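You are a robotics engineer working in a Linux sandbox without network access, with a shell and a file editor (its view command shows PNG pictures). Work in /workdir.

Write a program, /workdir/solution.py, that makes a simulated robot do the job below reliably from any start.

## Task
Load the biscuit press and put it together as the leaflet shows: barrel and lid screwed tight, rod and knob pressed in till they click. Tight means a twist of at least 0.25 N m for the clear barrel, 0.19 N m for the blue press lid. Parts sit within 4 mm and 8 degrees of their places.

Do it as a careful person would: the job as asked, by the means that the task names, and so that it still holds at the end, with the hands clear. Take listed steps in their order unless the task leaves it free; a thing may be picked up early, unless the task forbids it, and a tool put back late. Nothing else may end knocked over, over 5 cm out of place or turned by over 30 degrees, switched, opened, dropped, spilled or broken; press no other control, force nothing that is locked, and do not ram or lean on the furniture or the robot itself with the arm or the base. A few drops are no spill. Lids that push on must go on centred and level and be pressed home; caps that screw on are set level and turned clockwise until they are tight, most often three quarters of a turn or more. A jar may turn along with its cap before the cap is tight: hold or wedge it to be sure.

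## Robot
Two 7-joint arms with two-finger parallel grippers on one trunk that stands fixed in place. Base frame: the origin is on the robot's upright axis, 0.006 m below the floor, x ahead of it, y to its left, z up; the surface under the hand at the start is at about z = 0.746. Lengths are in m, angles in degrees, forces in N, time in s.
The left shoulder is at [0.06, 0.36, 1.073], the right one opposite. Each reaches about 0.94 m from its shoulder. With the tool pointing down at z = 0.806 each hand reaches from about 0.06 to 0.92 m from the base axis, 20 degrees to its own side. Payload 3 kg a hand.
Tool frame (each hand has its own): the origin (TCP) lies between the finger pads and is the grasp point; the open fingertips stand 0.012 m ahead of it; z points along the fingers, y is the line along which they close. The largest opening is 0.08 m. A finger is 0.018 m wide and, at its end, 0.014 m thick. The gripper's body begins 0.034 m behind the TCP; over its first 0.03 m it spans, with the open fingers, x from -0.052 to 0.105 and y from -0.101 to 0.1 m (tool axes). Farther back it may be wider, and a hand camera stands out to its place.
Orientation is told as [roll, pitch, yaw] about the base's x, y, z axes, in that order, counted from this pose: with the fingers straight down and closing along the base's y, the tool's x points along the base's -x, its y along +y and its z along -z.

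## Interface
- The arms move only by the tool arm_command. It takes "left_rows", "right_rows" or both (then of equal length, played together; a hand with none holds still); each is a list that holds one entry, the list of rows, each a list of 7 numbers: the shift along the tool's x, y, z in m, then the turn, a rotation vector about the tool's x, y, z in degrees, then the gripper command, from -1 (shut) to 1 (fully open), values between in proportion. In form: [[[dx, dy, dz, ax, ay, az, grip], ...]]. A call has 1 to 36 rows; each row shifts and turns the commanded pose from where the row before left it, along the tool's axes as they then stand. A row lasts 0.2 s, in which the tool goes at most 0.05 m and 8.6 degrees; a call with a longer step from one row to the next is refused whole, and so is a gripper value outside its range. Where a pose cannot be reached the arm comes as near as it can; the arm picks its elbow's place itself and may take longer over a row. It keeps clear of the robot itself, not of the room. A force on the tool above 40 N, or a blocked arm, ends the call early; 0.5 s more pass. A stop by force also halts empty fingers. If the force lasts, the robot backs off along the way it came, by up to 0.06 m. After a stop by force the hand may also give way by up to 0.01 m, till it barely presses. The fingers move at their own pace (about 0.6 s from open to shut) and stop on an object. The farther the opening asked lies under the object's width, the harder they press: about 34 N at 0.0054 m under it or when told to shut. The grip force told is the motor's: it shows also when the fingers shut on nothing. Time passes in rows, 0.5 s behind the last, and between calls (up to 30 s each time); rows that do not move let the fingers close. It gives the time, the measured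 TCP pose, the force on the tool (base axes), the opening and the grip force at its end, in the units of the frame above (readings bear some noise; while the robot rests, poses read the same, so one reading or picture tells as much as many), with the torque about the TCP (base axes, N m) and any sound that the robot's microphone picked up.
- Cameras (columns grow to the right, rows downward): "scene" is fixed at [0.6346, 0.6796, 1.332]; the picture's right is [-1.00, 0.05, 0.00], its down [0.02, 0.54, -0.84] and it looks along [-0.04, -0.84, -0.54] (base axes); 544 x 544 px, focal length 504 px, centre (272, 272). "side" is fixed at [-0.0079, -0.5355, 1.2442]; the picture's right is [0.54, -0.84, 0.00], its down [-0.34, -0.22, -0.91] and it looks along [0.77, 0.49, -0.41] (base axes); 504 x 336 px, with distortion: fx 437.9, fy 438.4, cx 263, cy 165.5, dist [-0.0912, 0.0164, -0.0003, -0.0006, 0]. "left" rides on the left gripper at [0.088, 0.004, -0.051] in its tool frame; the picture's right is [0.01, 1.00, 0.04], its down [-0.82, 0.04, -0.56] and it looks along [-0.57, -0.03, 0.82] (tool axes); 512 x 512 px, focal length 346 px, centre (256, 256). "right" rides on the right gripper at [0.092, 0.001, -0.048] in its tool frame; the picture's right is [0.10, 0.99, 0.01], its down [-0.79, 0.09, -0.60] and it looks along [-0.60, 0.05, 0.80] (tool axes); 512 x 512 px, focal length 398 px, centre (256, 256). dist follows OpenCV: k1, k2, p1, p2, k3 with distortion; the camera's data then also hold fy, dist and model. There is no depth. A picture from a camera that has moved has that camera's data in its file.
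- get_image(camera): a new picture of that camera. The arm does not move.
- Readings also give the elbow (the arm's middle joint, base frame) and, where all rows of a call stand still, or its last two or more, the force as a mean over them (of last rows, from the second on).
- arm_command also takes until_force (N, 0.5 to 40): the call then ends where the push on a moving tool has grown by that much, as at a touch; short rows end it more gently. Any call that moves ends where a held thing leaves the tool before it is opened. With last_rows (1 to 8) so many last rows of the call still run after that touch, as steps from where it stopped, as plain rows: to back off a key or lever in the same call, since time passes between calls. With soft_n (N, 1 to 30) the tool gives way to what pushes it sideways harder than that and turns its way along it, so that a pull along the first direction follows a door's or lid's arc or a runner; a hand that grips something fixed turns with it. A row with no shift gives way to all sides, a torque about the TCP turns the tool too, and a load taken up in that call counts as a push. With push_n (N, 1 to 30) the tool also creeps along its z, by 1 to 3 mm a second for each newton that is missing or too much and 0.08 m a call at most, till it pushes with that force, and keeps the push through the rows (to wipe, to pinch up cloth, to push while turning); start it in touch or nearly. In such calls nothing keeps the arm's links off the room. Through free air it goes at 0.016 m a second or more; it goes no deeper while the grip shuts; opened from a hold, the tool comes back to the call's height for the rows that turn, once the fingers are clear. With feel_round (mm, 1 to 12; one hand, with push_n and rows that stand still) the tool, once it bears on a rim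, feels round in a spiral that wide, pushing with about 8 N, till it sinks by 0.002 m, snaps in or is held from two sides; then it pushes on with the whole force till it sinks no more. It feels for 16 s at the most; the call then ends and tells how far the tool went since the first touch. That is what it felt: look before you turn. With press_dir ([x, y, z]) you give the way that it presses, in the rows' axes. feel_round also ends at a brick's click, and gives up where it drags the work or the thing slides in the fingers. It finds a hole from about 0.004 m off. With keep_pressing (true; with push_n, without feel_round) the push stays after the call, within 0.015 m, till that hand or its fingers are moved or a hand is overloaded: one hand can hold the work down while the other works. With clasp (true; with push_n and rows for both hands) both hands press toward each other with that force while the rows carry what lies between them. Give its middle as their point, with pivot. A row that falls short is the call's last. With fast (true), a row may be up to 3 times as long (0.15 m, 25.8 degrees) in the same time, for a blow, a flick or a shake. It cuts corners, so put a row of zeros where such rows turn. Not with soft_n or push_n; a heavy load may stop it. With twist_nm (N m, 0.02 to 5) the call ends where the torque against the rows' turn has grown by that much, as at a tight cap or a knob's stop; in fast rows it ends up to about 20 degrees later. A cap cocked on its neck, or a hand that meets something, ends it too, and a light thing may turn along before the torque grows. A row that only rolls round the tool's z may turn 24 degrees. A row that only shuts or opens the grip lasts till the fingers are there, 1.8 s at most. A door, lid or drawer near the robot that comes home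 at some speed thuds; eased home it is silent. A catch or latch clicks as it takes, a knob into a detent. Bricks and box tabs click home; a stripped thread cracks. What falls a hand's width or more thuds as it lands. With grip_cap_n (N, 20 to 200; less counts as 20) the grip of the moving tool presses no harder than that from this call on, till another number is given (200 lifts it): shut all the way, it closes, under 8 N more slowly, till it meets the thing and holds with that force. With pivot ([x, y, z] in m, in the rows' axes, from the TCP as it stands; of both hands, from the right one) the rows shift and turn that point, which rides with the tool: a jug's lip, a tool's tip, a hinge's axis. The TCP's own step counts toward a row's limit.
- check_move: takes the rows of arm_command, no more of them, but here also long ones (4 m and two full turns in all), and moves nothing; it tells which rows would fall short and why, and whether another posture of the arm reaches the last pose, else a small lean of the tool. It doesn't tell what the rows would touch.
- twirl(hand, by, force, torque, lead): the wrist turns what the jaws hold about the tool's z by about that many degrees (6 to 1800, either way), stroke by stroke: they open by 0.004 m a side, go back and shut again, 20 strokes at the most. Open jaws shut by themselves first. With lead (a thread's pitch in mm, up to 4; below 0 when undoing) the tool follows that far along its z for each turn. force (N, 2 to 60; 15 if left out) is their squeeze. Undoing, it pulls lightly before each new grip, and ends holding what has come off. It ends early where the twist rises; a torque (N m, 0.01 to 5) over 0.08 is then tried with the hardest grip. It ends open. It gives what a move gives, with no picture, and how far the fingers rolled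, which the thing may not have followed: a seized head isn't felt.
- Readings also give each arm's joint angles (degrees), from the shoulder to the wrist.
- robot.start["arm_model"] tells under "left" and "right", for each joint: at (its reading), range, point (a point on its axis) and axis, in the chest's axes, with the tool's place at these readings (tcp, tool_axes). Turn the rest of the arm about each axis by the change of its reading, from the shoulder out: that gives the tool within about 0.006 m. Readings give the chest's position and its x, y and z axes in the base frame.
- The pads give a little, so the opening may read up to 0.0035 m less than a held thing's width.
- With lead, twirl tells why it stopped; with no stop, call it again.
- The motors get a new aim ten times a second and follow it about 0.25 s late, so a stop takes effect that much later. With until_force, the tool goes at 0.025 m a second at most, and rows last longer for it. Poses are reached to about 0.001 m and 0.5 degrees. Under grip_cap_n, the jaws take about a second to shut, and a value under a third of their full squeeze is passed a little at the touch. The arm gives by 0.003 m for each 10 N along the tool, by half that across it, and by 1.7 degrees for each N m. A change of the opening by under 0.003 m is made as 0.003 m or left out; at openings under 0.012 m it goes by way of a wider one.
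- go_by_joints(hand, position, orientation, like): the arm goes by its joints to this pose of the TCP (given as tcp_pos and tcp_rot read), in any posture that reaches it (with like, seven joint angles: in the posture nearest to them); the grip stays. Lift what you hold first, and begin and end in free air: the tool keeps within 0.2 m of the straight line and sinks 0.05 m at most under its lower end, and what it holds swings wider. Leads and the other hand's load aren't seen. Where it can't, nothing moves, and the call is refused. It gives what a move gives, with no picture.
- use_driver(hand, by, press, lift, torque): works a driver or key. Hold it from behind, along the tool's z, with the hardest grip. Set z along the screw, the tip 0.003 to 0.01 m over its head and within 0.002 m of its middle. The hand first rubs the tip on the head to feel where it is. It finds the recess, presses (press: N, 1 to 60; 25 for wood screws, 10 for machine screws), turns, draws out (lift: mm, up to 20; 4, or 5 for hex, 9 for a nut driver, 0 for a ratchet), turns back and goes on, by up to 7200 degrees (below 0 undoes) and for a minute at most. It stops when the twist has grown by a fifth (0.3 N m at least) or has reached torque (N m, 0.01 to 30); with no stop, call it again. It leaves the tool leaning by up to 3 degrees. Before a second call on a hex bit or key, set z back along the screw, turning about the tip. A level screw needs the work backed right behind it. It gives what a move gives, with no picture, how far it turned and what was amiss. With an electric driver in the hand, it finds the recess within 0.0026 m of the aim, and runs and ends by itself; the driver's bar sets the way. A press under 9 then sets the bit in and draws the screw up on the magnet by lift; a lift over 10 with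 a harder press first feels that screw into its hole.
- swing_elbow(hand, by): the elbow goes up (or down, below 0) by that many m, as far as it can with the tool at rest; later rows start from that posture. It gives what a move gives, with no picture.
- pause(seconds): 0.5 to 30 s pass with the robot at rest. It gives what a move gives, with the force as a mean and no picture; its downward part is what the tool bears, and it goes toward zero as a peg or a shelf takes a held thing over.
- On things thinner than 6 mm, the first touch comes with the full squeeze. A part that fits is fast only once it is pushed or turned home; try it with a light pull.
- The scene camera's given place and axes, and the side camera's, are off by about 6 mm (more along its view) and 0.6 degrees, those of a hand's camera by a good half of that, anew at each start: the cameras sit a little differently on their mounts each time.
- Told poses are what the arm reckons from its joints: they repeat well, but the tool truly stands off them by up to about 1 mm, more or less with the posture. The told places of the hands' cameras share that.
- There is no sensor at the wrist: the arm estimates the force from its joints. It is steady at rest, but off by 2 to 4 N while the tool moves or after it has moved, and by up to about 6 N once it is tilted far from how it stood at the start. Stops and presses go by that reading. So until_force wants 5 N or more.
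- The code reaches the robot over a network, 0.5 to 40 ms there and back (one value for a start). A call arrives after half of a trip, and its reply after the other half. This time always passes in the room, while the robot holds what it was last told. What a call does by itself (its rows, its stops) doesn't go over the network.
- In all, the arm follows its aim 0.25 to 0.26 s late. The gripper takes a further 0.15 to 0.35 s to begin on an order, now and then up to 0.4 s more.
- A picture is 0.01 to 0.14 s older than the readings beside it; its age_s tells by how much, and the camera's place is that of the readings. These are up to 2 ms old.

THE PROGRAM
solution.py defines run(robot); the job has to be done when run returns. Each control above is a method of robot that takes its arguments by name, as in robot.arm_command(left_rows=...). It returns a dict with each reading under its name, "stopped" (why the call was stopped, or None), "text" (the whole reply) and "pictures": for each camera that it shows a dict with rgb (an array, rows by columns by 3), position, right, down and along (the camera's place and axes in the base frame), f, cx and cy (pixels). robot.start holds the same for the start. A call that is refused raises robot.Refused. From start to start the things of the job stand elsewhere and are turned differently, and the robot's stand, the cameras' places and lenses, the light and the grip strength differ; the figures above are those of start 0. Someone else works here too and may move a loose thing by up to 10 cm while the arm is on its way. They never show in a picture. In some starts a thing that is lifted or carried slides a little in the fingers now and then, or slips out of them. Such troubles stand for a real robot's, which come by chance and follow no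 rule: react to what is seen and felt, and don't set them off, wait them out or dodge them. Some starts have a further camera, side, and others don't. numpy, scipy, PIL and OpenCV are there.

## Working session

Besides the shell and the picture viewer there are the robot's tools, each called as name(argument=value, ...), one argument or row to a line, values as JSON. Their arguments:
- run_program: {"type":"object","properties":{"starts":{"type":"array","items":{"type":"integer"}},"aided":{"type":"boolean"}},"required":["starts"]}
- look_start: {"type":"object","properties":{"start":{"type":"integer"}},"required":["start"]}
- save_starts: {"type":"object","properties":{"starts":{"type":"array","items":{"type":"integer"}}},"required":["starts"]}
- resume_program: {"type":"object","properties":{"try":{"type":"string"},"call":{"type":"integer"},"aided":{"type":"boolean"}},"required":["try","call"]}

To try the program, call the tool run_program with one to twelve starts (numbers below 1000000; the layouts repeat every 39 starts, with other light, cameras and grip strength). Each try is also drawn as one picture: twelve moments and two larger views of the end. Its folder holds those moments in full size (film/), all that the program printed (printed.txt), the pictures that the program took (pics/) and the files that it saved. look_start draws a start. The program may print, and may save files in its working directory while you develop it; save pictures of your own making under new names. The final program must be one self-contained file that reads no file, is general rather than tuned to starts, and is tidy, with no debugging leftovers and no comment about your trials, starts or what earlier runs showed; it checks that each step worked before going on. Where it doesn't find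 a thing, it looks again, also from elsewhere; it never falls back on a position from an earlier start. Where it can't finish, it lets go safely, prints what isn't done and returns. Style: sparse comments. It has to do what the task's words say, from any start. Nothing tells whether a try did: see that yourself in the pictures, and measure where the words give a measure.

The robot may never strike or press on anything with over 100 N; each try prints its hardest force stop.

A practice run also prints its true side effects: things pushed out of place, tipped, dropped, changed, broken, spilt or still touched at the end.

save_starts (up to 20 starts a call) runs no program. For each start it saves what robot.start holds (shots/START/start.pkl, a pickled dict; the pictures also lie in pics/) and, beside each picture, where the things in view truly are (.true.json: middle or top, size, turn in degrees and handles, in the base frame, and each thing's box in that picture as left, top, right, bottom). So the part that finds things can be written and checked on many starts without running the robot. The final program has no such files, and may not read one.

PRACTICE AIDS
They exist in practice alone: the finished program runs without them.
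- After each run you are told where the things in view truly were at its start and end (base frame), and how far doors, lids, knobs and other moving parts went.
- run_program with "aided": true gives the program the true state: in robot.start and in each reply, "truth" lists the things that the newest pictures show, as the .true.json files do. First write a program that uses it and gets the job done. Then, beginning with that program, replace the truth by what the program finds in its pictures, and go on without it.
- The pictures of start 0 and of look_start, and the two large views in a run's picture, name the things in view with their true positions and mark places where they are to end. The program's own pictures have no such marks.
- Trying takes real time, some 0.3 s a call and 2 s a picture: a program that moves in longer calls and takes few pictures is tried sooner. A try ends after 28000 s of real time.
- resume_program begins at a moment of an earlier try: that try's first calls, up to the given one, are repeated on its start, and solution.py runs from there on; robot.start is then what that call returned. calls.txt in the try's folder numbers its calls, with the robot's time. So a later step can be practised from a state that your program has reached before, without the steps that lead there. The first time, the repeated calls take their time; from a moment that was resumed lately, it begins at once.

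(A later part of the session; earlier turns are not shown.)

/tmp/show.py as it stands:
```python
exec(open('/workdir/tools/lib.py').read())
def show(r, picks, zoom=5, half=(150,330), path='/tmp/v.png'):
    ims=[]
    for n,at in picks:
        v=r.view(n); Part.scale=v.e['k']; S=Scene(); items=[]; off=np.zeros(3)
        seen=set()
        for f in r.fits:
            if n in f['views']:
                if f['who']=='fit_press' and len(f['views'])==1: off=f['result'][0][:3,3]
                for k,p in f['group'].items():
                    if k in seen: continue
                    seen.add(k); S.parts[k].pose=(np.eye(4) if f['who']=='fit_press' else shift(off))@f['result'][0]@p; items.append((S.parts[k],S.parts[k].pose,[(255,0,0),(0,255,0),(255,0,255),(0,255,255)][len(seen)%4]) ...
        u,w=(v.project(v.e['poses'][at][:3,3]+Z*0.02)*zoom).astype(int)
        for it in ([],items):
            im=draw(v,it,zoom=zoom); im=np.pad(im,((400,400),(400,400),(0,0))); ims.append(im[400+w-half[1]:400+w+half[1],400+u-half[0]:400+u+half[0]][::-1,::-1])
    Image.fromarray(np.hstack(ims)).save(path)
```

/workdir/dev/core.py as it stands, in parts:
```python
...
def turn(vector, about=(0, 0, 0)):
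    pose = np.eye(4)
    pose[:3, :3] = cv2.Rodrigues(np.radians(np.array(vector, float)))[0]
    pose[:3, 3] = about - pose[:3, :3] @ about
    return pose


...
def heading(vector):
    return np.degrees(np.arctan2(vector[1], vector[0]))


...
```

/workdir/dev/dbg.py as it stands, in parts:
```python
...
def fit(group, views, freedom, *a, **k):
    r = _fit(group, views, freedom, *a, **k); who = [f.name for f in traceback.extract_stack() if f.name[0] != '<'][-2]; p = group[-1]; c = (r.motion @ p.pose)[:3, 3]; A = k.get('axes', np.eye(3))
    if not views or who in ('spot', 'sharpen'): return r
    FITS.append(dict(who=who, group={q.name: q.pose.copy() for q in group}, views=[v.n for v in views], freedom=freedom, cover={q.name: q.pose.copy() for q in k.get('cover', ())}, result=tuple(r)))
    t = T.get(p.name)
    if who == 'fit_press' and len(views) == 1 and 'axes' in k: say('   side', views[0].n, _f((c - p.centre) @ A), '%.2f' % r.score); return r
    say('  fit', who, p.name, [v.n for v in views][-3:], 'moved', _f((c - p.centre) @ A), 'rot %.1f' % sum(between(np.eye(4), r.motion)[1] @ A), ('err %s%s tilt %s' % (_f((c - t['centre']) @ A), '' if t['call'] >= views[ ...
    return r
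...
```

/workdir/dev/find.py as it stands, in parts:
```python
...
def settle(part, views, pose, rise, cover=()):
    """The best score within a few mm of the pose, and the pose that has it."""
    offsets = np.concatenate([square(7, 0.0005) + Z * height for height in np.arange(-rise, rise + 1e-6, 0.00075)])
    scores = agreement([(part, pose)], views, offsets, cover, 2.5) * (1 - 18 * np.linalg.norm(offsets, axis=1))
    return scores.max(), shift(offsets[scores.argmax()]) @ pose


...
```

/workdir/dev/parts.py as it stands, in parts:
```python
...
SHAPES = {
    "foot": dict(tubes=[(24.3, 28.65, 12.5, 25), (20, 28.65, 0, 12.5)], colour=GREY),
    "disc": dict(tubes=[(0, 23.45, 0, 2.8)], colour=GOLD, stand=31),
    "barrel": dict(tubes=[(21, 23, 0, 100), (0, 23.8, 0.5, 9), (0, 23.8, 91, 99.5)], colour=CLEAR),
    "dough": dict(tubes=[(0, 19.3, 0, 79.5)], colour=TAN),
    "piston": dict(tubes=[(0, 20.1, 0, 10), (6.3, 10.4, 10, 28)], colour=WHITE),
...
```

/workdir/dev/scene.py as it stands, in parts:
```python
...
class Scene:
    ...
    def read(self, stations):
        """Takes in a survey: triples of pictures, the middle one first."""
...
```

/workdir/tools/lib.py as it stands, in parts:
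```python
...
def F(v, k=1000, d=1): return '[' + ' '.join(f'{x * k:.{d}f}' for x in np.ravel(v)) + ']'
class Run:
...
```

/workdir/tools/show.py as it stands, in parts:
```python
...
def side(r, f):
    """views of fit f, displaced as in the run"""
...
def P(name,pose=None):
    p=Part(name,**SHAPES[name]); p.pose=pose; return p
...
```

```bash
cd /workdir && cat dev/plan.py dev/dbg.py; cat tools/ov.sh tools/show.py; ls tools runs | head -80 | tr '\n' ' '
```

```text
# Opposite corners of boxes round the hand (tool frame) and round its camera (from the lens).
BODY = np.array([[[-21, -104, -100], [21, 104, -34]], [[-53, -16, -80], [0, 16, -43]], [[0, -12, -102], [90, 12, -62]],
                 [[-25, -100, -145], [25, 100, -100]], [[-50, -50, -290], [50, 50, -97]]]) / 1000
CAMERA = np.array([[[-15, -17, -35], [5, 17, 6]], [[5, -17, -35], [22, 17, -4]]]) / 1000
AMPLE = 0.025


def body_boxes(arm):
    return np.concatenate([BODY, CAMERA + arm.eye])


def hand_points(arm):
    grids = [np.meshgrid(*[np.linspace(a, b, int((b - a) / 0.02) + 2) for a, b in zip(low, high)])
             for low, high in np.concatenate([finger_boxes(arm.width), body_boxes(arm)])]
    return apply(arm.pose, np.concatenate([np.stack(grid, -1).reshape(-1, 3) for grid in grids]))


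def lowest(boxes, tool):
    return (boxes * tool[2, :3]).min(1).sum(1).min() + tool[2, 3]


class Planner:
    """Picks poses and paths that the arms reach and that keep them off the things on the table."""

    def __init__(self, scene):
        self.scene = scene

    def room(self, arm, tools, width, skip=(), alone=False, stretch=0.0006):
        """The clearance at each tool pose, up to AMPLE; negative where it collides or is out of reach, and the postures."""
        tools = np.reshape(tools, (-1, 4, 4))
        joints, miss = arm.chain.solve(tools)
        points = np.concatenate([self.scene.obstacles([*skip, *arm.load]), hand_points(arm.other)[:0 if alone else None]])
        boxes = np.concatenate([finger_boxes(width), body_boxes(arm)])
        spare = np.where(np.arange(len(boxes)) < 4, 0.0015, 0.005)
        middles, halves = boxes.mean(1), np.diff(boxes, axis=1)[:, 0] / 2
        links = arm.chain.forward(joints)[1]
        forearm = np.linspace(links[:, 5], links[:, 3], 8)
        result = cKDTree(points).query(forearm, distance_upper_bound=0.1)[0].min(0) - 0.07
        result = np.where(miss < stretch, np.minimum(result, AMPLE), -1)
        for part, grip in arm.load.items():
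            result = np.minimum(result, (part.surface(grip) @ tools[:, 2, :3].T).min(0) + tools[:, 2, 3] - self.scene.level + 0.004)
        for i in np.flatnonzero(result > 0):
            local = (points - tools[i, :3, 3]) @ tools[i, :3, :3]
            local = local[(np.abs(local - [0.03, 0, -0.1]) < [0.115, 0.13, 0.22]).all(1)]
            gaps = np.linalg.norm((np.abs(local[:, None] - middles) - halves).clip(0), axis=2) - spare
            result[i] = min(gaps.min(initial=result[i]), lowest(body_boxes(arm), tools[i]) - self.scene.level - 0.004,
                            *[part.gaps(local, grip).min(initial=1) for part, grip in arm.load.items()])
        return result, joints

    def rank(self, options, width, skip=(), alone=False):
        """The feasible options (cost, arm, poses), best first, weighing cost against clearance and against turning the hand."""
        ranked = []
        for arm in {option[1] for option in options}:
            own = [option for option in options if option[1] is arm]
            rooms, joints = self.room(arm, [poses for _, _, poses in own], width, skip, alone)
            strains = (np.abs(joints[:, 4:] - [0, 90, -45]) - [45, 80, 125]).clip(0) @ [0.3, 0.6, 0.5]
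            for (cost, _, poses), room, strain in zip(own, rooms.reshape(len(own), -1).min(1), strains.reshape(len(own), -1).max(1)):
                if room > 0:
                    turning = np.linalg.norm(between(arm.pose, poses[0])[1])
                    crossing = max(0, -arm.sign * poses[0][1, 3])
                    ranked.append((cost + strain + 0.3 / (room + 0.003) + 0.03 * turning + 100 * crossing, arm, poses))
        if not ranked:
            raise Cramped("there is no room for the hand")
        return [option[1:] for option in sorted(ranked, key=lambda option: option[0])]

    def go(self, options, width, skip=(), alone=False):
        """Travels to the first pose of the best option that there is a way to; empty fingers take that width."""
        for arm, poses in self.rank(options, width, skip, alone)[:12]:
            with contextlib.suppress(Cramped):
                self.travel(arm, poses[0], None if arm.load else width)
                return arm, poses
        raise Cramped("there is no free way for the hand")

    def route(self, arm, goal, height, straight, inward):
        """A path by way of that height, maybe drawing in first. The hand turns as its joints would, so it never winds up."""
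        start = arm.pose
        ends = [raised(pose, max(0, height - pose[2, 3])) for pose in (start, goal)]
        outward = [(pose[:3, 3] - arm.chain.points[1]) * [1, 1, 0] for pose in ends]
        drawn = [shift(-unit(way) * np.clip(np.linalg.norm(way) - 0.55, 0, inward)) @ pose for way, pose in zip(outward, ends)]
        joints, miss = arm.chain.solve(drawn + ends)
        reached = np.where((miss < 0.002)[:, None, None], drawn + ends, arm.chain.forward(joints)[0])
        count = 7 if np.linalg.norm(between(start, goal)[1]) > 15 else 2
        stops = arm.chain.forward(np.linspace(*joints[:2], count))[0]
        stops[[0, -1]] = reached[:2]
        if straight:
            stops[:, :3, 3] = np.linspace(stops[0, :3, 3], stops[-1, :3, 3], count)
        first = [reached[2], reached[2]] if height > start[2, 3] else []
        last = [reached[3], reached[3]] if height > goal[2, 3] else []
        stops = stops if inward else stops[1:-1]
        return subdivide(start, [*first, *stops, *last, goal], 0.02 if arm.load else 0.04, 8.4)

    def travel(self, arm, goal, opening=None):
        """Moves through free air, as low as is safe."""
        if opening is not None:
            arm.opening = min(opening, OPEN)
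        way = goal[:3, 3] - arm.pose[:3, 3]
        if arm.load and way[2] > 0.04 and np.hypot(*way[:2]) > 0.16:  # a load is carried low and lifted late
            with contextlib.suppress(Cramped):
                self.travel(arm, shift(-0.12 * unit(way * [1, 1, 0]) + Z * (0.005 - way[2])) @ goal)
        width = max(arm.width, arm.opening)
        best = (-1, None)
        top = max(arm.pose[2, 3], goal[2, 3])
        for straight, inward, extra in itertools.product((True, False), (0, 0.15), (-1, 0, 0.04, 0.09, 0.15, 0.22, 0.3)):
            path = self.route(arm, goal, top + extra, straight, inward)
            rooms = self.room(arm, [arm.pose, *subdivide(arm.pose, path, 0.014, 8.5)], width, stretch=0.008)[0]
            wanted = min(0.024 if arm.load else 0.015, 0.8 * rooms[0], 0.8 * rooms[-1])
            first = np.argmax(rooms > 0)
            best = max(best, (rooms[min(first, 3):].min(), path), key=lambda item: item[0])
            if best[0] >= max(wanted, 1e-6 if rooms[0] > 0 else 0.005):
                break
        if best[0] <= 0:
            raise Cramped("there is no free way for the hand")
        arm.aim = arm.pose
        if not arm.follow(best[1]):
            raise (Trouble if "force" in str(arm.rig.reply["stopped"]) else Cramped)(f"the {arm.side} arm stopped on its way")

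    def station(self, arm, x, y, lean):
        """The tool pose that puts the camera high over a place on the arm's side, leaning ahead."""
        tool = tool_pose((0, 0, 0), 0, arm.pitch - lean)
        return shift([x, y * arm.sign, TABLE + 0.425] - tool[:3, :3] @ arm.eye) @ tool

    def watch(self, arm, point, bearing):
        """Puts the camera where it sees the point from the side, from about that bearing."""
        things = self.scene.obstacles([*self.scene.press, *arm.other.load])
        options = []
        for swing, reach, slope in itertools.product(range(-24, 25, 12), (0.215, 0.245, 0.28, 0.32), (13, 20, 26, 33)):
            eye = point + reach * (circle(bearing + swing) + Z * np.tan(np.radians(slope)))
            tool = tool_pose((0, 0, 0), bearing + swing + 180, slope + arm.pitch - 85)
            hidden = distance(np.linspace(point, eye, 20)[6:], things).min() < 0.025
            options.append((abs(swing) + 300 * reach + 2 * abs(slope - 26) + 60 * hidden, arm, [shift(eye - tool[:3, :3] @ arm.eye) @ tool]))
        self.go(options, OPEN)

    def park(self, arm):
        goal = self.station(arm, 0.36, 0.43, 12)
        if np.linalg.norm(between(arm.pose, goal)[0]) > 0.03:
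            self.travel(arm, goal)




import pickle, traceback, time, os, json
T = {}; TRIALS = []; LOG = []; FITS = []; STATES = {}; N = [0]; OUT = open('trace.txt', 'w')
def say(*a): print(*a, file=OUT, flush=True)
def _f(v, k=1000, d=1): return '[' + ' '.join(f'{x * k:.{d}f}' for x in np.ravel(v)) + ']'
class Spy:
    def __init__(s, robot):
        s.r = robot; s.start = s.take(robot.start); s.Refused = robot.Refused; s.resumed = s.start.get('t', 9) > 1
        if s.resumed: s.start = pickle.load(open('/workdir/runs/%s/log.pkl' % open('/workdir/resume.txt').read().split()[0], 'rb'))[3]
    def take(s, r):
        for t in r.get('truth', []):
            n = t['name'].split()[-1] if t['name'] != 'chilled dough log' else 'dough'; t['call'] = N[0]; T[n] = t
        return r
    def get_image(s, **a): N[0] += 1; return s.take(s.r.get_image(**a))
    def go_by_joints(s, **a): N[0] += 1; say('  . go_by_joints', a); return s.take(s.r.go_by_joints(**a))
    def arm_command(s, **a):
        N[0] += 1; l = s.take(s.r.arm_command(**a)); h = 'left' if 'left_rows' in a else 'right'; o = 'right' if h == 'left' else 'left'
        ex = {k[:40]: str(v)[:(30 if 'changed by as much' in str(v) else 75 if k == 'stopped' else 160)] for k, v in l.items() if not k.startswith(('stops so far', 'stopped in', 'left_', 'right_', 'chest', 'truth', 'pictures', 'text', 'left joints', 'right joints', 'arm_model')) and k != 't' and v is not None}
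        who = [f.name for f in traceback.extract_stack() if f.name not in ('follow', 'move', 'command', 'arm_command', 'w', '<lambda>', '__enter__', '__exit__')][-2:]
        if who[-1] == 'view': return l
        say('  .', N[0], '/'.join(who), h[0], len(a[h + '_rows'][0]), round(l['t']), _f(l[h + '_tcp_pos']), _f(l[h + '_tcp_rot'], 1, 0), 'F', _f(l[h + '_force'], 1, 0), 'Tz', l[h + '_torque'][2], l[o + '_torque'][2], 'w %.1f' % (1e3 * l[h + '_gripper_width']), l[h + '_finger_force'], ('!! %s' % ex) if ex else '', _f(l[h + '_joint angles'], 1, 0) if 'reach,' in str(ex) else '')
        return l
_view = Arm.view
def view(a):
    v = _view(a); v.n = N[0]; v.side = a.side
    if len(LOG) > 160: os.makedirs('more', exist_ok=True); cv2.imwrite(f'more/{N[0]}.png', v.image[..., ::-1].astype(np.uint8))
    LOG.append(dict(n=N[0], cam=(v.told.copy(), v.focal, v.centre), side=a.side, other=(a.other.pose, a.other.width), tool=v.tool, width=v.width, error=a.mount_error.copy(), k=Part.scale, table=JOB.scene.table, load={p.name: g for p, g in a.load.items()},
                    poses={p.name: p.pose.copy() for p in JOB.scene.placed()}, press=[p.name for p in JOB.press], T={n: t for n, t in T.items() if n in SHAPES}))
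    return v
Arm.view = view
_fit = fit
def fit(group, views, freedom, *a, **k):
    r = _fit(group, views, freedom, *a, **k); who = [f.name for f in traceback.extract_stack() if f.name[0] != '<'][-2]; p = group[-1]; c = (r.motion @ p.pose)[:3, 3]; A = k.get('axes', np.eye(3))
    if not views or who in ('spot', 'sharpen'): return r
    FITS.append(dict(who=who, group={q.name: q.pose.copy() for q in group}, views=[v.n for v in views], freedom=freedom, cover={q.name: q.pose.copy() for q in k.get('cover', ())}, result=tuple(r)))
    t = T.get(p.name)
    if who == 'fit_press' and len(views) == 1 and 'axes' in k: say('   side', views[0].n, _f((c - p.centre) @ A), '%.2f' % r.score); return r
    say('  fit', who, p.name, [v.n for v in views][-3:], 'moved', _f((c - p.centre) @ A), 'rot %.1f' % sum(between(np.eye(4), r.motion)[1] @ A), ('err %s%s tilt %s' % (_f((c - t['centre']) @ A), '' if t['call'] >= views[0].n else '(old)', t.get('tilt'))) if t else '', 'grow %.1f%%' % (100 * r.growth) if r.growth else '', *(['mount', _f(r.mount[:3]), _f(r.mount[3:], 1, 2)] if who == 'calibrate' else []), 'score %.2f %.2f' % (r.score, r.worst))
    return r
def snapshot(name):
    S = JOB.scene
    STATES[N[0]] = dict(name=name, k=Part.scale, table=S.table, clutter=S.clutter, bare=S.bare, press=[p.name for p in S.press], clicks=JOB.rig.clicks,
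        rev=S.parts['barrel'].reversible, parts={n: (None if p.pose is None else p.pose.copy(), p.stand) for n, p in S.parts.items()}, reply={k: v for k, v in JOB.rig.reply.items() if k not in ('pictures', 'truth')},
        arms=[dict(aim=a.aim.copy(), opening=a.opening, mount_error=a.mount_error.copy(), mount_slack=a.mount_slack, eye=a.eye, pitch=a.pitch, load={p.name: g for p, g in a.load.items()}) for a in JOB.arms])
def restore(job, st):
    S = job.scene; Part.scale, S.table, S.clutter, S.bare = st['k'], st['table'], st['clutter'], st['bare']; S.press[:] = [S.parts[n] for n in st['press']]
    for n, (pose, stand) in st['parts'].items(): S.parts[n].pose, S.parts[n].stand = pose, stand
    S.parts['barrel'].reversible = st.get('rev', True)
    for a, d in zip(job.arms, st['arms']): a.__dict__.update(d); a.load = {S.parts[n]: g for n, g in d['load'].items()}
def wrap(cls, name):
    f = getattr(cls, name)
    def w(s, *a, **k):
        say(' >', name, N[0], *[getattr(x, 'name', None) or getattr(x, 'side', None) or (x if isinstance(x, str) else '') for x in a])
        try: return f(s, *a, **k)
        except Trouble as e: say(' <', name, N[0], 'TROUBLE', e); raise
    setattr(cls, name, w)
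for _n in 'survey pick set_down screw try_lid sink'.split(): wrap(Job, _n)
_spot = Scene.spot
def spot(s, part, views, lost=()):
    r = _spot(s, part, views, lost); t = T.get(part.name); f = sorted(s.found, key=lambda x: -x[0]); b = f[0]
    rival = next((x[0] for x in f if x[2] is not None and np.linalg.norm(x[2][:3, 3] - b[2][:3, 3]) > 0.03), 0) if b[2] is not None else 0
    say('   spot', part.name, r and _f(part.centre, d=0), r and 'z%.1f' % part.pose[2, 2], part.stand, 'score %.2f rival %.2f' % (b[0], rival), *(['err', _f(part.centre - t['centre'], d=0) if r else t['centre'], 'tilt', t.get('tilt')] if t else []))
    return r
Scene.spot = spot
_update = Scene.update
def update(s, views):
    say('   presence', *['%s %.2f' % (p.name, s.presence(p, p.pose, views)) + ('/%.0f' % (1e3 * np.linalg.norm(p.centre - T[p.name]['centre'])) if p.name in T else '') for p in s.placed() if p not in s.press[1:]])
    _update(s, views)
    if s.press and 'foot' in T: say('   press err', _f(s.press[0].centre - T['foot']['centre']))
Scene.update = update
_sight = Job.sight
def sight(s, arm, mate, views):
    (p, g), = arm.load.items(); _sight(s, arm, mate, views); h = arm.load[p]; A = turn(Z * (heading(arm.pose[:3, 1]) - 90))[:3, :3]
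    d = between(np.eye(4), h @ np.linalg.inv(g))[1]; msg = ['  SIGHT', p.name, 'shift', _f(((arm.pose @ h)[:3, 3] - (arm.pose @ g)[:3, 3]) @ A), 'turn', _f(d, 1, 1)]
    if p.name in T and mate.name in T and min(T[p.name]['call'], T[mate.name]['call']) >= views[0].n:
        true = np.array(T[p.name]['centre']) - T[mate.name]['centre']
        msg += ['relerr', _f(((arm.pose @ h)[:3, 3] - mate.centre - true) @ A), 'blind', _f(((arm.pose @ g)[:3, 3] - mate.centre - true) @ A), 'tilt', T[p.name].get('tilt')]
    say(*msg)
Job.sight = sight
_init = Job.__init__; _steps = Job.steps
def init(s, r):
    global JOB; JOB = s; _init(s, r)
def steps(s):
    def one(name, step):
        def w():
            snapshot(name); say('STEP', N[0], name)
            try: step()
            except Exception as e:
                snapshot(name); say('FAILED', N[0], name, repr(e)[:200], [f.name for f in traceback.extract_tb(e.__traceback__) if f.name not in ('w', '<lambda>', '__enter__')]); raise
        return name, w
    out = [one(*x) for x in _steps(s)]
    if s.rig.robot.resumed:
        d, n = open('/workdir/resume.txt').read().split()[:2]; N[0] = int(n); st = pickle.load(open(f'/workdir/runs/{d}/log.pkl', 'rb'))[2][N[0]]; restore(s, st); s.rig.reply = st['reply']
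        out = out[[x[0] for x in out].index(st['name']):]
        if 'only' in open('/workdir/resume.txt').read(): out = out[:int(open('/workdir/resume.txt').read().split('only')[1].split()[0])]
        if 'recover' in open('/workdir/resume.txt').read(): s.free_hands(); s.survey()
    return out
Job.__init__ = init; Job.steps = steps
_run = run
def run(robot):
    try:
        _run(Spy(robot))
        if T: JOB.rig.robot.get_image(camera='scene')
    except Exception: say('CRASH', traceback.format_exc()); print('CRASH')
    say('END t %.0f k %.4f table %.4f cpu %.0f' % (JOB.rig.reply['t'], Part.scale, JOB.scene.table or 0, time.process_time()))
    if 'foot' in T: say('SEAT', *[f"{n} {_f(np.array(T[n]['centre']) - [*T['foot']['centre'][:2], JOB.seat(p)], d=0)}{T[n].get('tilt') or ''}" for n, p in JOB.parts.items() if n in T and p in JOB.press])
    pickle.dump((LOG, FITS, STATES, {k: v for k, v in JOB.rig.robot.start.items() if k != 'truth'}), open('log.pkl', 'wb'))
#!/bin/bash
# ov.sh RUN [FROM [TO]]: overview of a trace
sed -n "/${2:-STEP}/,/${3:-^SEAT}/p" /workdir/runs/$1/trace.txt | grep -vE '^  \.|^   side|fit sight|fit fit_press|enters_hub|^ <|^ > (surv|pick)' | sed 's/\[[0-9, ]*\] moved/mv/; s/ rot 0.0//; s/ grow [-0-9.]*%//' | awk '/fit refined/{h=$0; next} {if(h!="" && $1!="SIGHT") print h; h=""; print}' | cut -c1-${W:-160}
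exec(open('/workdir/tools/lib.py').read())
def side(r, f):
    """views of fit f, displaced as in the run"""
    vs=[]
    for n in f['views']:
        v=r.view(n); Part.scale=v.e['k']
        for g in r.fits:
            if g['who']=='fit_press' and g['views']==[n] and g['freedom'][0]==0: v.displace(-g['result'][0][:3,3])
        vs.append(v)
    return vs
def crop(v, items, at, zoom=5, half=(150,250)):
    u,w=(v.project(at)*zoom).astype(int); im=np.pad(draw(v,items,zoom=zoom),((600,600),(600,600),(0,0)))
    return im[600+w-half[1]:600+w+half[1],600+u-half[0]:600+u+half[0]][::-1,::-1]
def P(name,pose=None):
    p=Part(name,**SHAPES[name]); p.pose=pose; return p
cv2.setNumThreads(1)
NOM=dict(foot=(58,25),dough=(39,80),handle=(84,16),barrel=(48,100),rod=(12,92),lid=(58,26),piston=(40.5,28))
def truek(r):
    T=r.log[-1]['T']; a=np.array([[T[n]['size'][0],T[n]['size'][2]] for n in NOM if n in T]).ravel(); b=np.ravel([NOM[n] for n in NOM if n in T]); return 1000*a@b/(b@b)
class Fake:
    def __init__(s,start): s.start=start
def job_at(r,call):
    L=pickle.load(open(r.dir+'/log.pkl','rb')); st=L[2][call]; job=Job(Fake(L[3])); job.rig.reply=st['reply']
    S = job.scene; Part.scale, S.table, S.clutter, S.bare = st['k'], st['table'], st['clutter'], st['bare']; S.press[:] = [S.parts[n] for n in st['press']]
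    for n, (pose, stand) in st['parts'].items(): S.parts[n].pose, S.parts[n].stand = pose, stand
    for a, d in zip(job.arms, st['arms']): a.__dict__.update(d); a.load = {S.parts[n]: g for n, g in d['load'].items()}
    return job
runs: 003_start0 004_start0 006_start16 007_start16 008_start16 009_start16 010_start16 011_start16 012_start16 013_start16 013_start55 013_start94 014_start16 015_start16 015_start55 016_start16 017_start16 018_start16 019_start0 019_start1 019_start2 019_start3 019_start4 019_start5 020_start16 021_start16 022_start16 023_start16 024_start16 025_start16 026_start117 026_start118 026_start119 026_start120 026_start121 026_start122 026_start123 026_start124 026_start125 026_start126 026_start127 026_start128 027_start129 027_start130 027_start131 027_start132 027_start133 027_start134 027_start135 027_start136 028_start121 028_start124 028_start133 029_start13 029_start16 029_start2 029_start20 029_start26 029_start36 029_start5 029_start6 030_start133 031_start121 031_start124 031_start137 031_start138 032_start121 032_start138 032_start139 032_start140 033_start138 033_start139 033_start140 033_start141 034_start138 034_start139 034_start142 034_start143 035_start138 
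```

```bash
cd /workdir && cat tools/lib.py tools/ed.py tools/mockall.sh tools/tr.sh; ls tools; ls runs | tail -12 | tr '\n' ' '; df -h /workdir | tail -1; cat resume.txt; grep -h SIGHT runs/04[23]*/trace.txt | sort -k2,2 -s | cut -c1-130 | awk '{print}' | head -90
```

```text
import os; os.environ['OMP_NUM_THREADS']='1'
import pickle, json, glob, sys, time
from PIL import Image
for _m in 'core parts view find scene plan task main'.split():
    exec(compile(open(f'/workdir/dev/{_m}.py').read(), f'/workdir/dev/{_m}.py', 'exec'))
np.set_printoptions(precision=4, suppress=True, linewidth=160)
def F(v, k=1000, d=1): return '[' + ' '.join(f'{x * k:.{d}f}' for x in np.ravel(v)) + ']'
class Run:
    def __init__(s, name):
        s.dir = glob.glob(f'/workdir/runs/{name}')[0]
        s.log, s.fits = pickle.load(open(s.dir + '/log.pkl', 'rb'))[:2]
        files = [f for f in sorted(glob.glob(s.dir + '/pics/*.png'), key=lambda f: int(os.path.basename(f).split('_')[0])) if not os.path.basename(f).startswith('000')]
        s.byn = {e['n']: e for e in s.log}
        files = [f for f in files if 'scene' not in f]
        for e, f in zip(s.log, files if s.log[0]['n'] < 10 else files[len(files) - len(s.log):]): e['file'] = f
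        s.errors = {}
    def view(s, n, error=None):
        e = s.byn[n]
        if os.path.exists(f'{s.dir}/more/{n}.png'): e['file'] = f'{s.dir}/more/{n}.png'
        if 'cam' in e: m, f, c = e['cam']; p = dict(position=m[:3, 3], right=m[:3, 0], down=m[:3, 1], along=m[:3, 2], f=f, cx=c[0] + .5, cy=c[1] + .5)
        else: p = json.load(open(e['file'][:-4] + '.json'))
        p['rgb'] = np.array(Image.open(e['file']).convert('RGB'))
        if error is None: error = s.errors.setdefault((e['side'], e['error'].tobytes()), e['error'].copy())
        v = View(p, e['tool'], e['width'], error); v.n = n; v.side = e['side']; v.e = e
        if 'other' in e and not e['load']:
            for low, high in finger_boxes(e['other'][1]):
                box = apply(e['other'][0], corners(low - 0.001, high + 0.001))
                if ((box - v.position) @ v.axes[2]).min() > 0.02: v.blank(box)
        return v
    def stations(s, first=0, count=12):
        vs = [s.view(e['n']) for e in s.log[first:first + 3 * count]]
        return [(vs[i + 1], vs[i], vs[i + 2]) for i in range(0, len(vs), 3)]
def draw(view, items, cover=(), zoom=2):
    im = cv2.resize(view.image.astype(np.uint8), None, fx=zoom, fy=zoom, interpolation=cv2.INTER_CUBIC)
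    for part, pose, col in items:
        for u, v in view.project(edges(part, pose, view, 1.5, cover)[0]):
            if abs(u) < 2000 and abs(v) < 2000: cv2.circle(im, (int(round((u + .5) * zoom - .5)), int(round((v + .5) * zoom - .5))), 1 if zoom > 1 else 0, col, -1)
    return im
def cloudmap(scene, path, px=1000):
    im = np.full((int(1.0 * px), int(1.5 * px), 3), 255, np.uint8)
    def uv(p): return int((0.75 - p[1]) * px), int((1.15 - p[0]) * px)
    if len(scene.bare):
        for c in scene.CELLS[scene.bare]: cv2.circle(im, uv(c), 4, (235, 235, 220), -1)
    cl = scene.clutter[np.argsort(scene.clutter[:, 2])]
    cols = cv2.applyColorMap(np.uint8(np.clip(cl[:, 2] / 0.1, 0, 1) * 255)[:, None], cv2.COLORMAP_JET)[:, 0, ::-1]
    for p, c in zip(cl, cols): cv2.circle(im, uv(p), 2, tuple(map(int, c)), -1)
    for part in scene.placed():
        for p in part.surface(): cv2.circle(im, uv(p), 1, (0, 0, 0), -1)
        cv2.putText(im, part.name, uv(part.centre), 0, 0.45, (200, 0, 200), 1)
    Image.fromarray(im).save(path)

def sub(p, old, new, cnt=1):
    p='/workdir/dev/'+p+'.py'; s=open(p).read(); assert old in s, (p, old[:60]); open(p,'w').write(s.replace(old,new,cnt))
def span(p, a, b, new):
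    p='/workdir/dev/'+p+'.py'; s=open(p).read(); i=s.index(a); j=s.index(b,i) if b else len(s); open(p,'w').write(s[:i]+new+s[j:])
export OMP_NUM_THREADS=1; python3 -W ignore tools/mock.py $(seq 0 2 38) > /tmp/a.txt 2>&1 & python3 -W ignore tools/mock.py $(seq 1 2 38) > /tmp/b.txt 2>&1; wait; cat /tmp/a.txt /tmp/b.txt | sort -n > /tmp/mock.txt; grep -E 'FAIL|screw-|Error' /tmp/mock.txt | sed 's/<[^>]*>//g; s/  */ /g' | cut -c1-230
#!/bin/bash
# tr.sh RUN FROM [TO]: trace between two patterns
sed -n "/$2/,/${3:-^END}/p" /workdir/runs/$1/trace.txt | grep -v "circle_round\|park/travel" | sed "s/'stopped': 'stopped in //; s/; the commanded.*//; s/ hand)//" | cut -c1-${W:-175}
build.sh
ed.py
lib.py
mock.py
mockall.sh
mont.py
ov.sh
rect.py
show.py
tab.py
tr.sh
038_start145 039_start138 040_start138 041_start138 042_start138 042_start139 042_start142 042_start143 043_start138 043_start139 043_start142 043_start143 /dev/vda        252G  4.3G   77G   6% /
034_start138 109
  SIGHT barrel shift [0.2 0.6 0.8] turn [0.3 -0.5 0.0] relerr [-0.4 -0.5 0.3] blind [-0.6 -1.1 -0.5] tilt 180
  SIGHT barrel shift [-0.0 -0.3 0.0] turn [-0.1 0.3 0.0] relerr [0.8 -0.2 -0.4] blind [0.9 0.1 -0.4] tilt 0
  SIGHT barrel shift [0.1 -0.9 0.5] turn [-0.1 0.1 0.0] relerr [0.3 -0.4 0.9] blind [0.2 0.5 0.4] tilt 0
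  SIGHT barrel shift [-0.4 1.2 0.5] turn [0.2 0.3 -0.0] relerr [0.5 0.8 0.7] blind [0.8 -0.4 0.1] tilt 180
  SIGHT collar shift [-0.1 -0.5 -0.2] turn [0.0 -0.7 0.0] relerr [-0.3 0.2 1.7] blind [-0.2 0.7 1.9] tilt 0
  SIGHT collar shift [0.9 -0.7 1.0] turn [-0.0 -0.2 0.0] relerr [0.0 -0.2 0.5] blind [-0.9 0.4 -0.4] tilt 1
  SIGHT disc shift [0.3 0.5 -0.4] turn [0.0 -0.5 0.0] relerr [-0.8 0.2 -0.1] blind [-1.0 -0.3 0.3] tilt 0
  SIGHT disc shift [0.4 -0.9 -0.2] turn [0.0 -0.4 0.0] relerr [-0.1 -0.7 -0.8] blind [-0.5 0.3 -0.6] tilt 1
  SIGHT disc shift [0.3 -0.0 0.1] turn [-0.2 -0.0 -0.0] relerr [-0.0 -1.0 0.2] blind [-0.4 -0.9 0.2] tilt 0
  SIGHT disc shift [-0.8 -0.3 0.1] turn [-0.2 2.6 0.0] relerr [-1.4 -0.7 0.4] blind [-0.6 -0.4 0.3] tilt 0
  SIGHT dough shift [0.8 1.6 -11.1] turn [0.1 0.7 -0.0] relerr [0.1 1.7 2.0] blind [-0.7 0.2 13.1] tilt 1
  SIGHT dough shift [0.8 -1.3 -0.7] turn [0.1 -0.1 0.0] relerr [0.1 -1.4 2.0] blind [-0.7 -0.0 2.7] tilt 0
  SIGHT handle shift [-1.0 2.0 -0.8] turn [0.1 -0.1 -0.1] relerr [0.4 1.8 0.9] blind [1.4 -0.2 1.6] tilt 1
  SIGHT handle shift [-0.1 1.8 0.5] turn [-0.0 0.0 -0.0] relerr [0.0 2.4 -1.1] blind [0.1 0.7 -1.6] tilt 1
  SIGHT knob shift [-0.0 0.2 1.3] turn [0.0 -2.2 -0.0] relerr [-0.9 0.1 0.8] blind [-0.9 -0.1 -0.5] tilt 0
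  SIGHT knob shift [0.7 0.1 1.0] turn [-0.0 -3.3 -0.0] relerr [-0.3 0.1 0.7] blind [-1.0 -0.0 -0.3] tilt 0
  SIGHT lid shift [-1.0 0.5 0.3] turn [-0.0 0.7 -0.0] relerr [-0.7 -0.1 -0.2] blind [0.3 -0.5 -0.4] tilt 0
  SIGHT lid shift [-2.6 0.6 0.2] turn [-0.1 0.5 -0.1] relerr [-1.5 0.0 -0.2] blind [1.1 -0.5 -0.4] tilt 0
  SIGHT lid shift [-1.2 -0.6 1.1] turn [-0.1 0.1 -0.1] relerr [-0.8 0.1 1.5] blind [0.4 0.7 0.4] tilt 0
  SIGHT lid shift [-2.0 0.8 0.3] turn [0.0 0.2 0.0] relerr [-0.4 0.2 -0.3] blind [1.6 -0.7 -0.6] tilt 0
  SIGHT lid shift [-2.2 0.4 0.9] turn [-0.2 0.1 -0.2] relerr [-2.2 -0.0 -0.1] blind [-0.0 -0.4 -1.1] tilt 0
  SIGHT lid shift [-3.9 0.2 0.7] turn [-0.2 -0.4 -0.2] relerr [0.5 -0.4 -0.4] blind [4.4 -0.6 -1.1] tilt 0
  SIGHT piston shift [0.1 0.1 0.7] turn [-0.1 -1.0 -0.0] relerr [-0.3 0.5 1.1] blind [-0.4 0.4 0.4] tilt 1
  SIGHT piston shift [-0.5 -0.2 0.4] turn [0.1 -1.2 0.0] relerr [-1.0 -0.5 0.6] blind [-0.5 -0.4 0.2] tilt 0
  SIGHT rod shift [-0.1 -0.2 0.4] turn [0.0 -0.1 0.0] relerr [0.1 -0.4 1.1] blind [0.1 -0.2 0.6] tilt 0
  SIGHT rod shift [-0.1 -0.2 0.6] turn [-0.1 -0.0 0.0] relerr [0.1 -0.2 0.8] blind [0.2 0.1 0.2] tilt 0
```

```bash
cd /workdir && cat > /tmp/ev.py <<'EOF'
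exec(open('/workdir/tools/show.py').read())
ALT={'lid':[[(6.5,27.8,0,25.8)],[(6.5,27.8,21.8,25.8),(0,28.5,0,21.8)],[(6.5,27.8,21.8,25.8),(0,28.8,0,21.8)]],
     'knob':[[(0,11.65,0,18.7)],[(0,11.65,0,15),(0,9.7,15,18.7)]]}
for d in sorted(glob.glob('/workdir/runs/04[23]*'))+glob.glob('/workdir/runs/033_start140')+glob.glob('/workdir/runs/038*'):
    try: r=Run(os.path.basename(d))
    except Exception: continue
    for f in r.fits:
        n=list(f['group'])[-1]
        if n not in ALT or f['who'] not in ('sight','locate','refined') or len(f['group'])>1: continue
        try: vs=side(r,f)
        except Exception as e: continue
        T=vs[-1].e['T']
        if n not in T or T[n]['call']<f['views'][0]: continue
        out=[]
        ref=np.zeros(3)
        if f['who']!='locate':
            m=vs[-1].e['press'][0]; ref=(r.byn[max(k for k in r.byn if k<=f['views'][-1]+2)]['poses'][m][:3,3]-T[m]['centre'])*[1,1,0]
        A=turn(Z*(heading(vs[0].e['other'][0][:3,1])-90))[:3,:3] if f['who']=='sight' else np.eye(3)
        for tubes in ALT[n]:
            SHAPES[n]['tubes']=tubes; p=P(n,f['result'][0]@f['group'][n])
            cover=[P(c,q) for c,q in f['cover'].items() if c!=n]
            if f['who']=='locate': res=fit([p],vs,f['freedom'],(0.0005,0.05),roam=0.012)
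            else:
                p.pose=settle(p,vs,p.pose,0.0015,cover)[1]
                res=fit([p],vs,f['freedom'],axes=vs[0].e['other'][0][:3,:3] if f['who']=='sight' else np.eye(3),cover=cover,roam=0)
            out.append('%s %.2f'%(F(((res.motion@p.pose)[:3,3]-T[n]['centre']-ref)@A),res.score))
        print(n,f['who'],os.path.basename(d)[:3]+d[-3:],*out,sep=' | ')
EOF
python3 -W ignore /tmp/ev.py | sort | cut -c1-140
```

```text
lid | locate | 042142 | [0.4 0.7 0.3] 0.78 | [0.4 0.5 0.3] 0.78 | [0.5 0.4 0.4] 0.79Traceback (most recent call last):
  File "/tmp/ev.py", line 18, in <module>
    A=turn(Z*(heading(vs[0].e['other'][0][:3,1])-90))[:3,:3] if f['who']=='sight' else np.eye(3)
                      ~~~~~~~^^^^^^^^^
KeyError: 'other'
```

```bash
cd /workdir && sed -i "s/^        out=\[\]/        out=[]\n        if 'other' not in vs[0].e: continue/" /tmp/ev.py && python3 -W ignore /tmp/ev.py | sort | cut -c1-140
```

```text
knob | locate | 043139 | [0.5 0.3 -0.6] 0.66 | [0.6 -0.2 0.5] 0.55
knob | locate | 043142 | [0.4 0.0 -0.4] 0.74 | [0.5 -0.0 1.0] 0.54
knob | refined | 043139 | [-0.4 0.3 -2.0] 0.53 | [-0.5 1.1 0.6] 0.52
knob | refined | 043142 | [-0.6 1.1 -1.5] 0.52 | [-0.6 0.6 0.9] 0.53
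knob | sight | 043139 | [-1.3 0.1 0.5] 0.70 | [-1.3 0.1 0.6] 0.38
knob | sight | 043142 | [-0.5 -0.1 0.2] 0.66 | [-0.4 -0.2 0.4] 0.47
lid | locate | 043138 | [-0.2 0.3 0.9] 0.85 | [-0.4 0.2 0.9] 0.85 | [-0.5 0.0 1.0] 0.84
lid | locate | 043139 | [0.1 -1.1 -0.2] 0.80 | [0.1 -0.9 -0.0] 0.80 | [0.0 -0.7 0.2] 0.80
lid | locate | 043139 | [0.2 -0.8 -0.3] 0.80 | [0.2 -0.7 -0.1] 0.80 | [0.2 -0.5 0.0] 0.80
lid | locate | 043139 | [89.9 55.9 -0.0] 0.00 | [90.2 57.3 0.1] 0.00 | [90.5 57.3 0.1] 0.00
lid | locate | 043142 | [0.3 0.7 0.3] 0.77 | [0.4 0.6 0.4] 0.81 | [0.6 0.3 0.5] 0.81
lid | locate | 043142 | [0.3 0.7 0.4] 0.79 | [0.4 0.5 0.4] 0.81 | [0.8 0.3 0.4] 0.80
lid | locate | 043143 | [0.6 -0.5 0.5] 0.85 | [0.4 -0.5 0.7] 0.83 | [0.3 -0.5 0.7] 0.83
lid | refined | 043139 | [-0.0 0.3 1.3] 0.71 | [-0.1 -0.3 1.3] 0.57 | [-0.2 -0.5 1.2] 0.57
lid | refined | 043142 | [0.3 -0.2 2.0] 0.74 | [0.2 -0.6 2.1] 0.67 | [0.1 -0.8 2.0] 0.67
lid | sight | 043138 | [-1.4 -0.4 0.8] 0.82 | [-0.6 -0.4 0.7] 0.72 | [-0.2 -0.4 0.7] 0.72
lid | sight | 043139 | [-1.2 -0.2 1.5] 0.73 | [-0.2 -0.0 1.4] 0.61 | [0.2 -0.0 1.4] 0.60
lid | sight | 043139 | [-1.9 0.1 0.7] 0.75 | [-1.1 0.3 0.6] 0.63 | [-0.8 0.3 0.6] 0.63
lid | sight | 043142 | [-0.4 0.2 0.5] 0.81 | [0.5 0.1 0.3] 0.68 | [0.8 0.1 0.3] 0.68
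lid | sight | 043142 | [-2.1 -0.2 1.1] 0.84 | [-1.2 -0.1 0.9] 0.74 | [-0.9 -0.1 0.9] 0.73
lid | sight | 043143 | [-1.1 -0.9 1.4] 0.80 | [-0.4 -0.6 1.4] 0.65 | [-0.1 -0.6 1.3] 0.67
```

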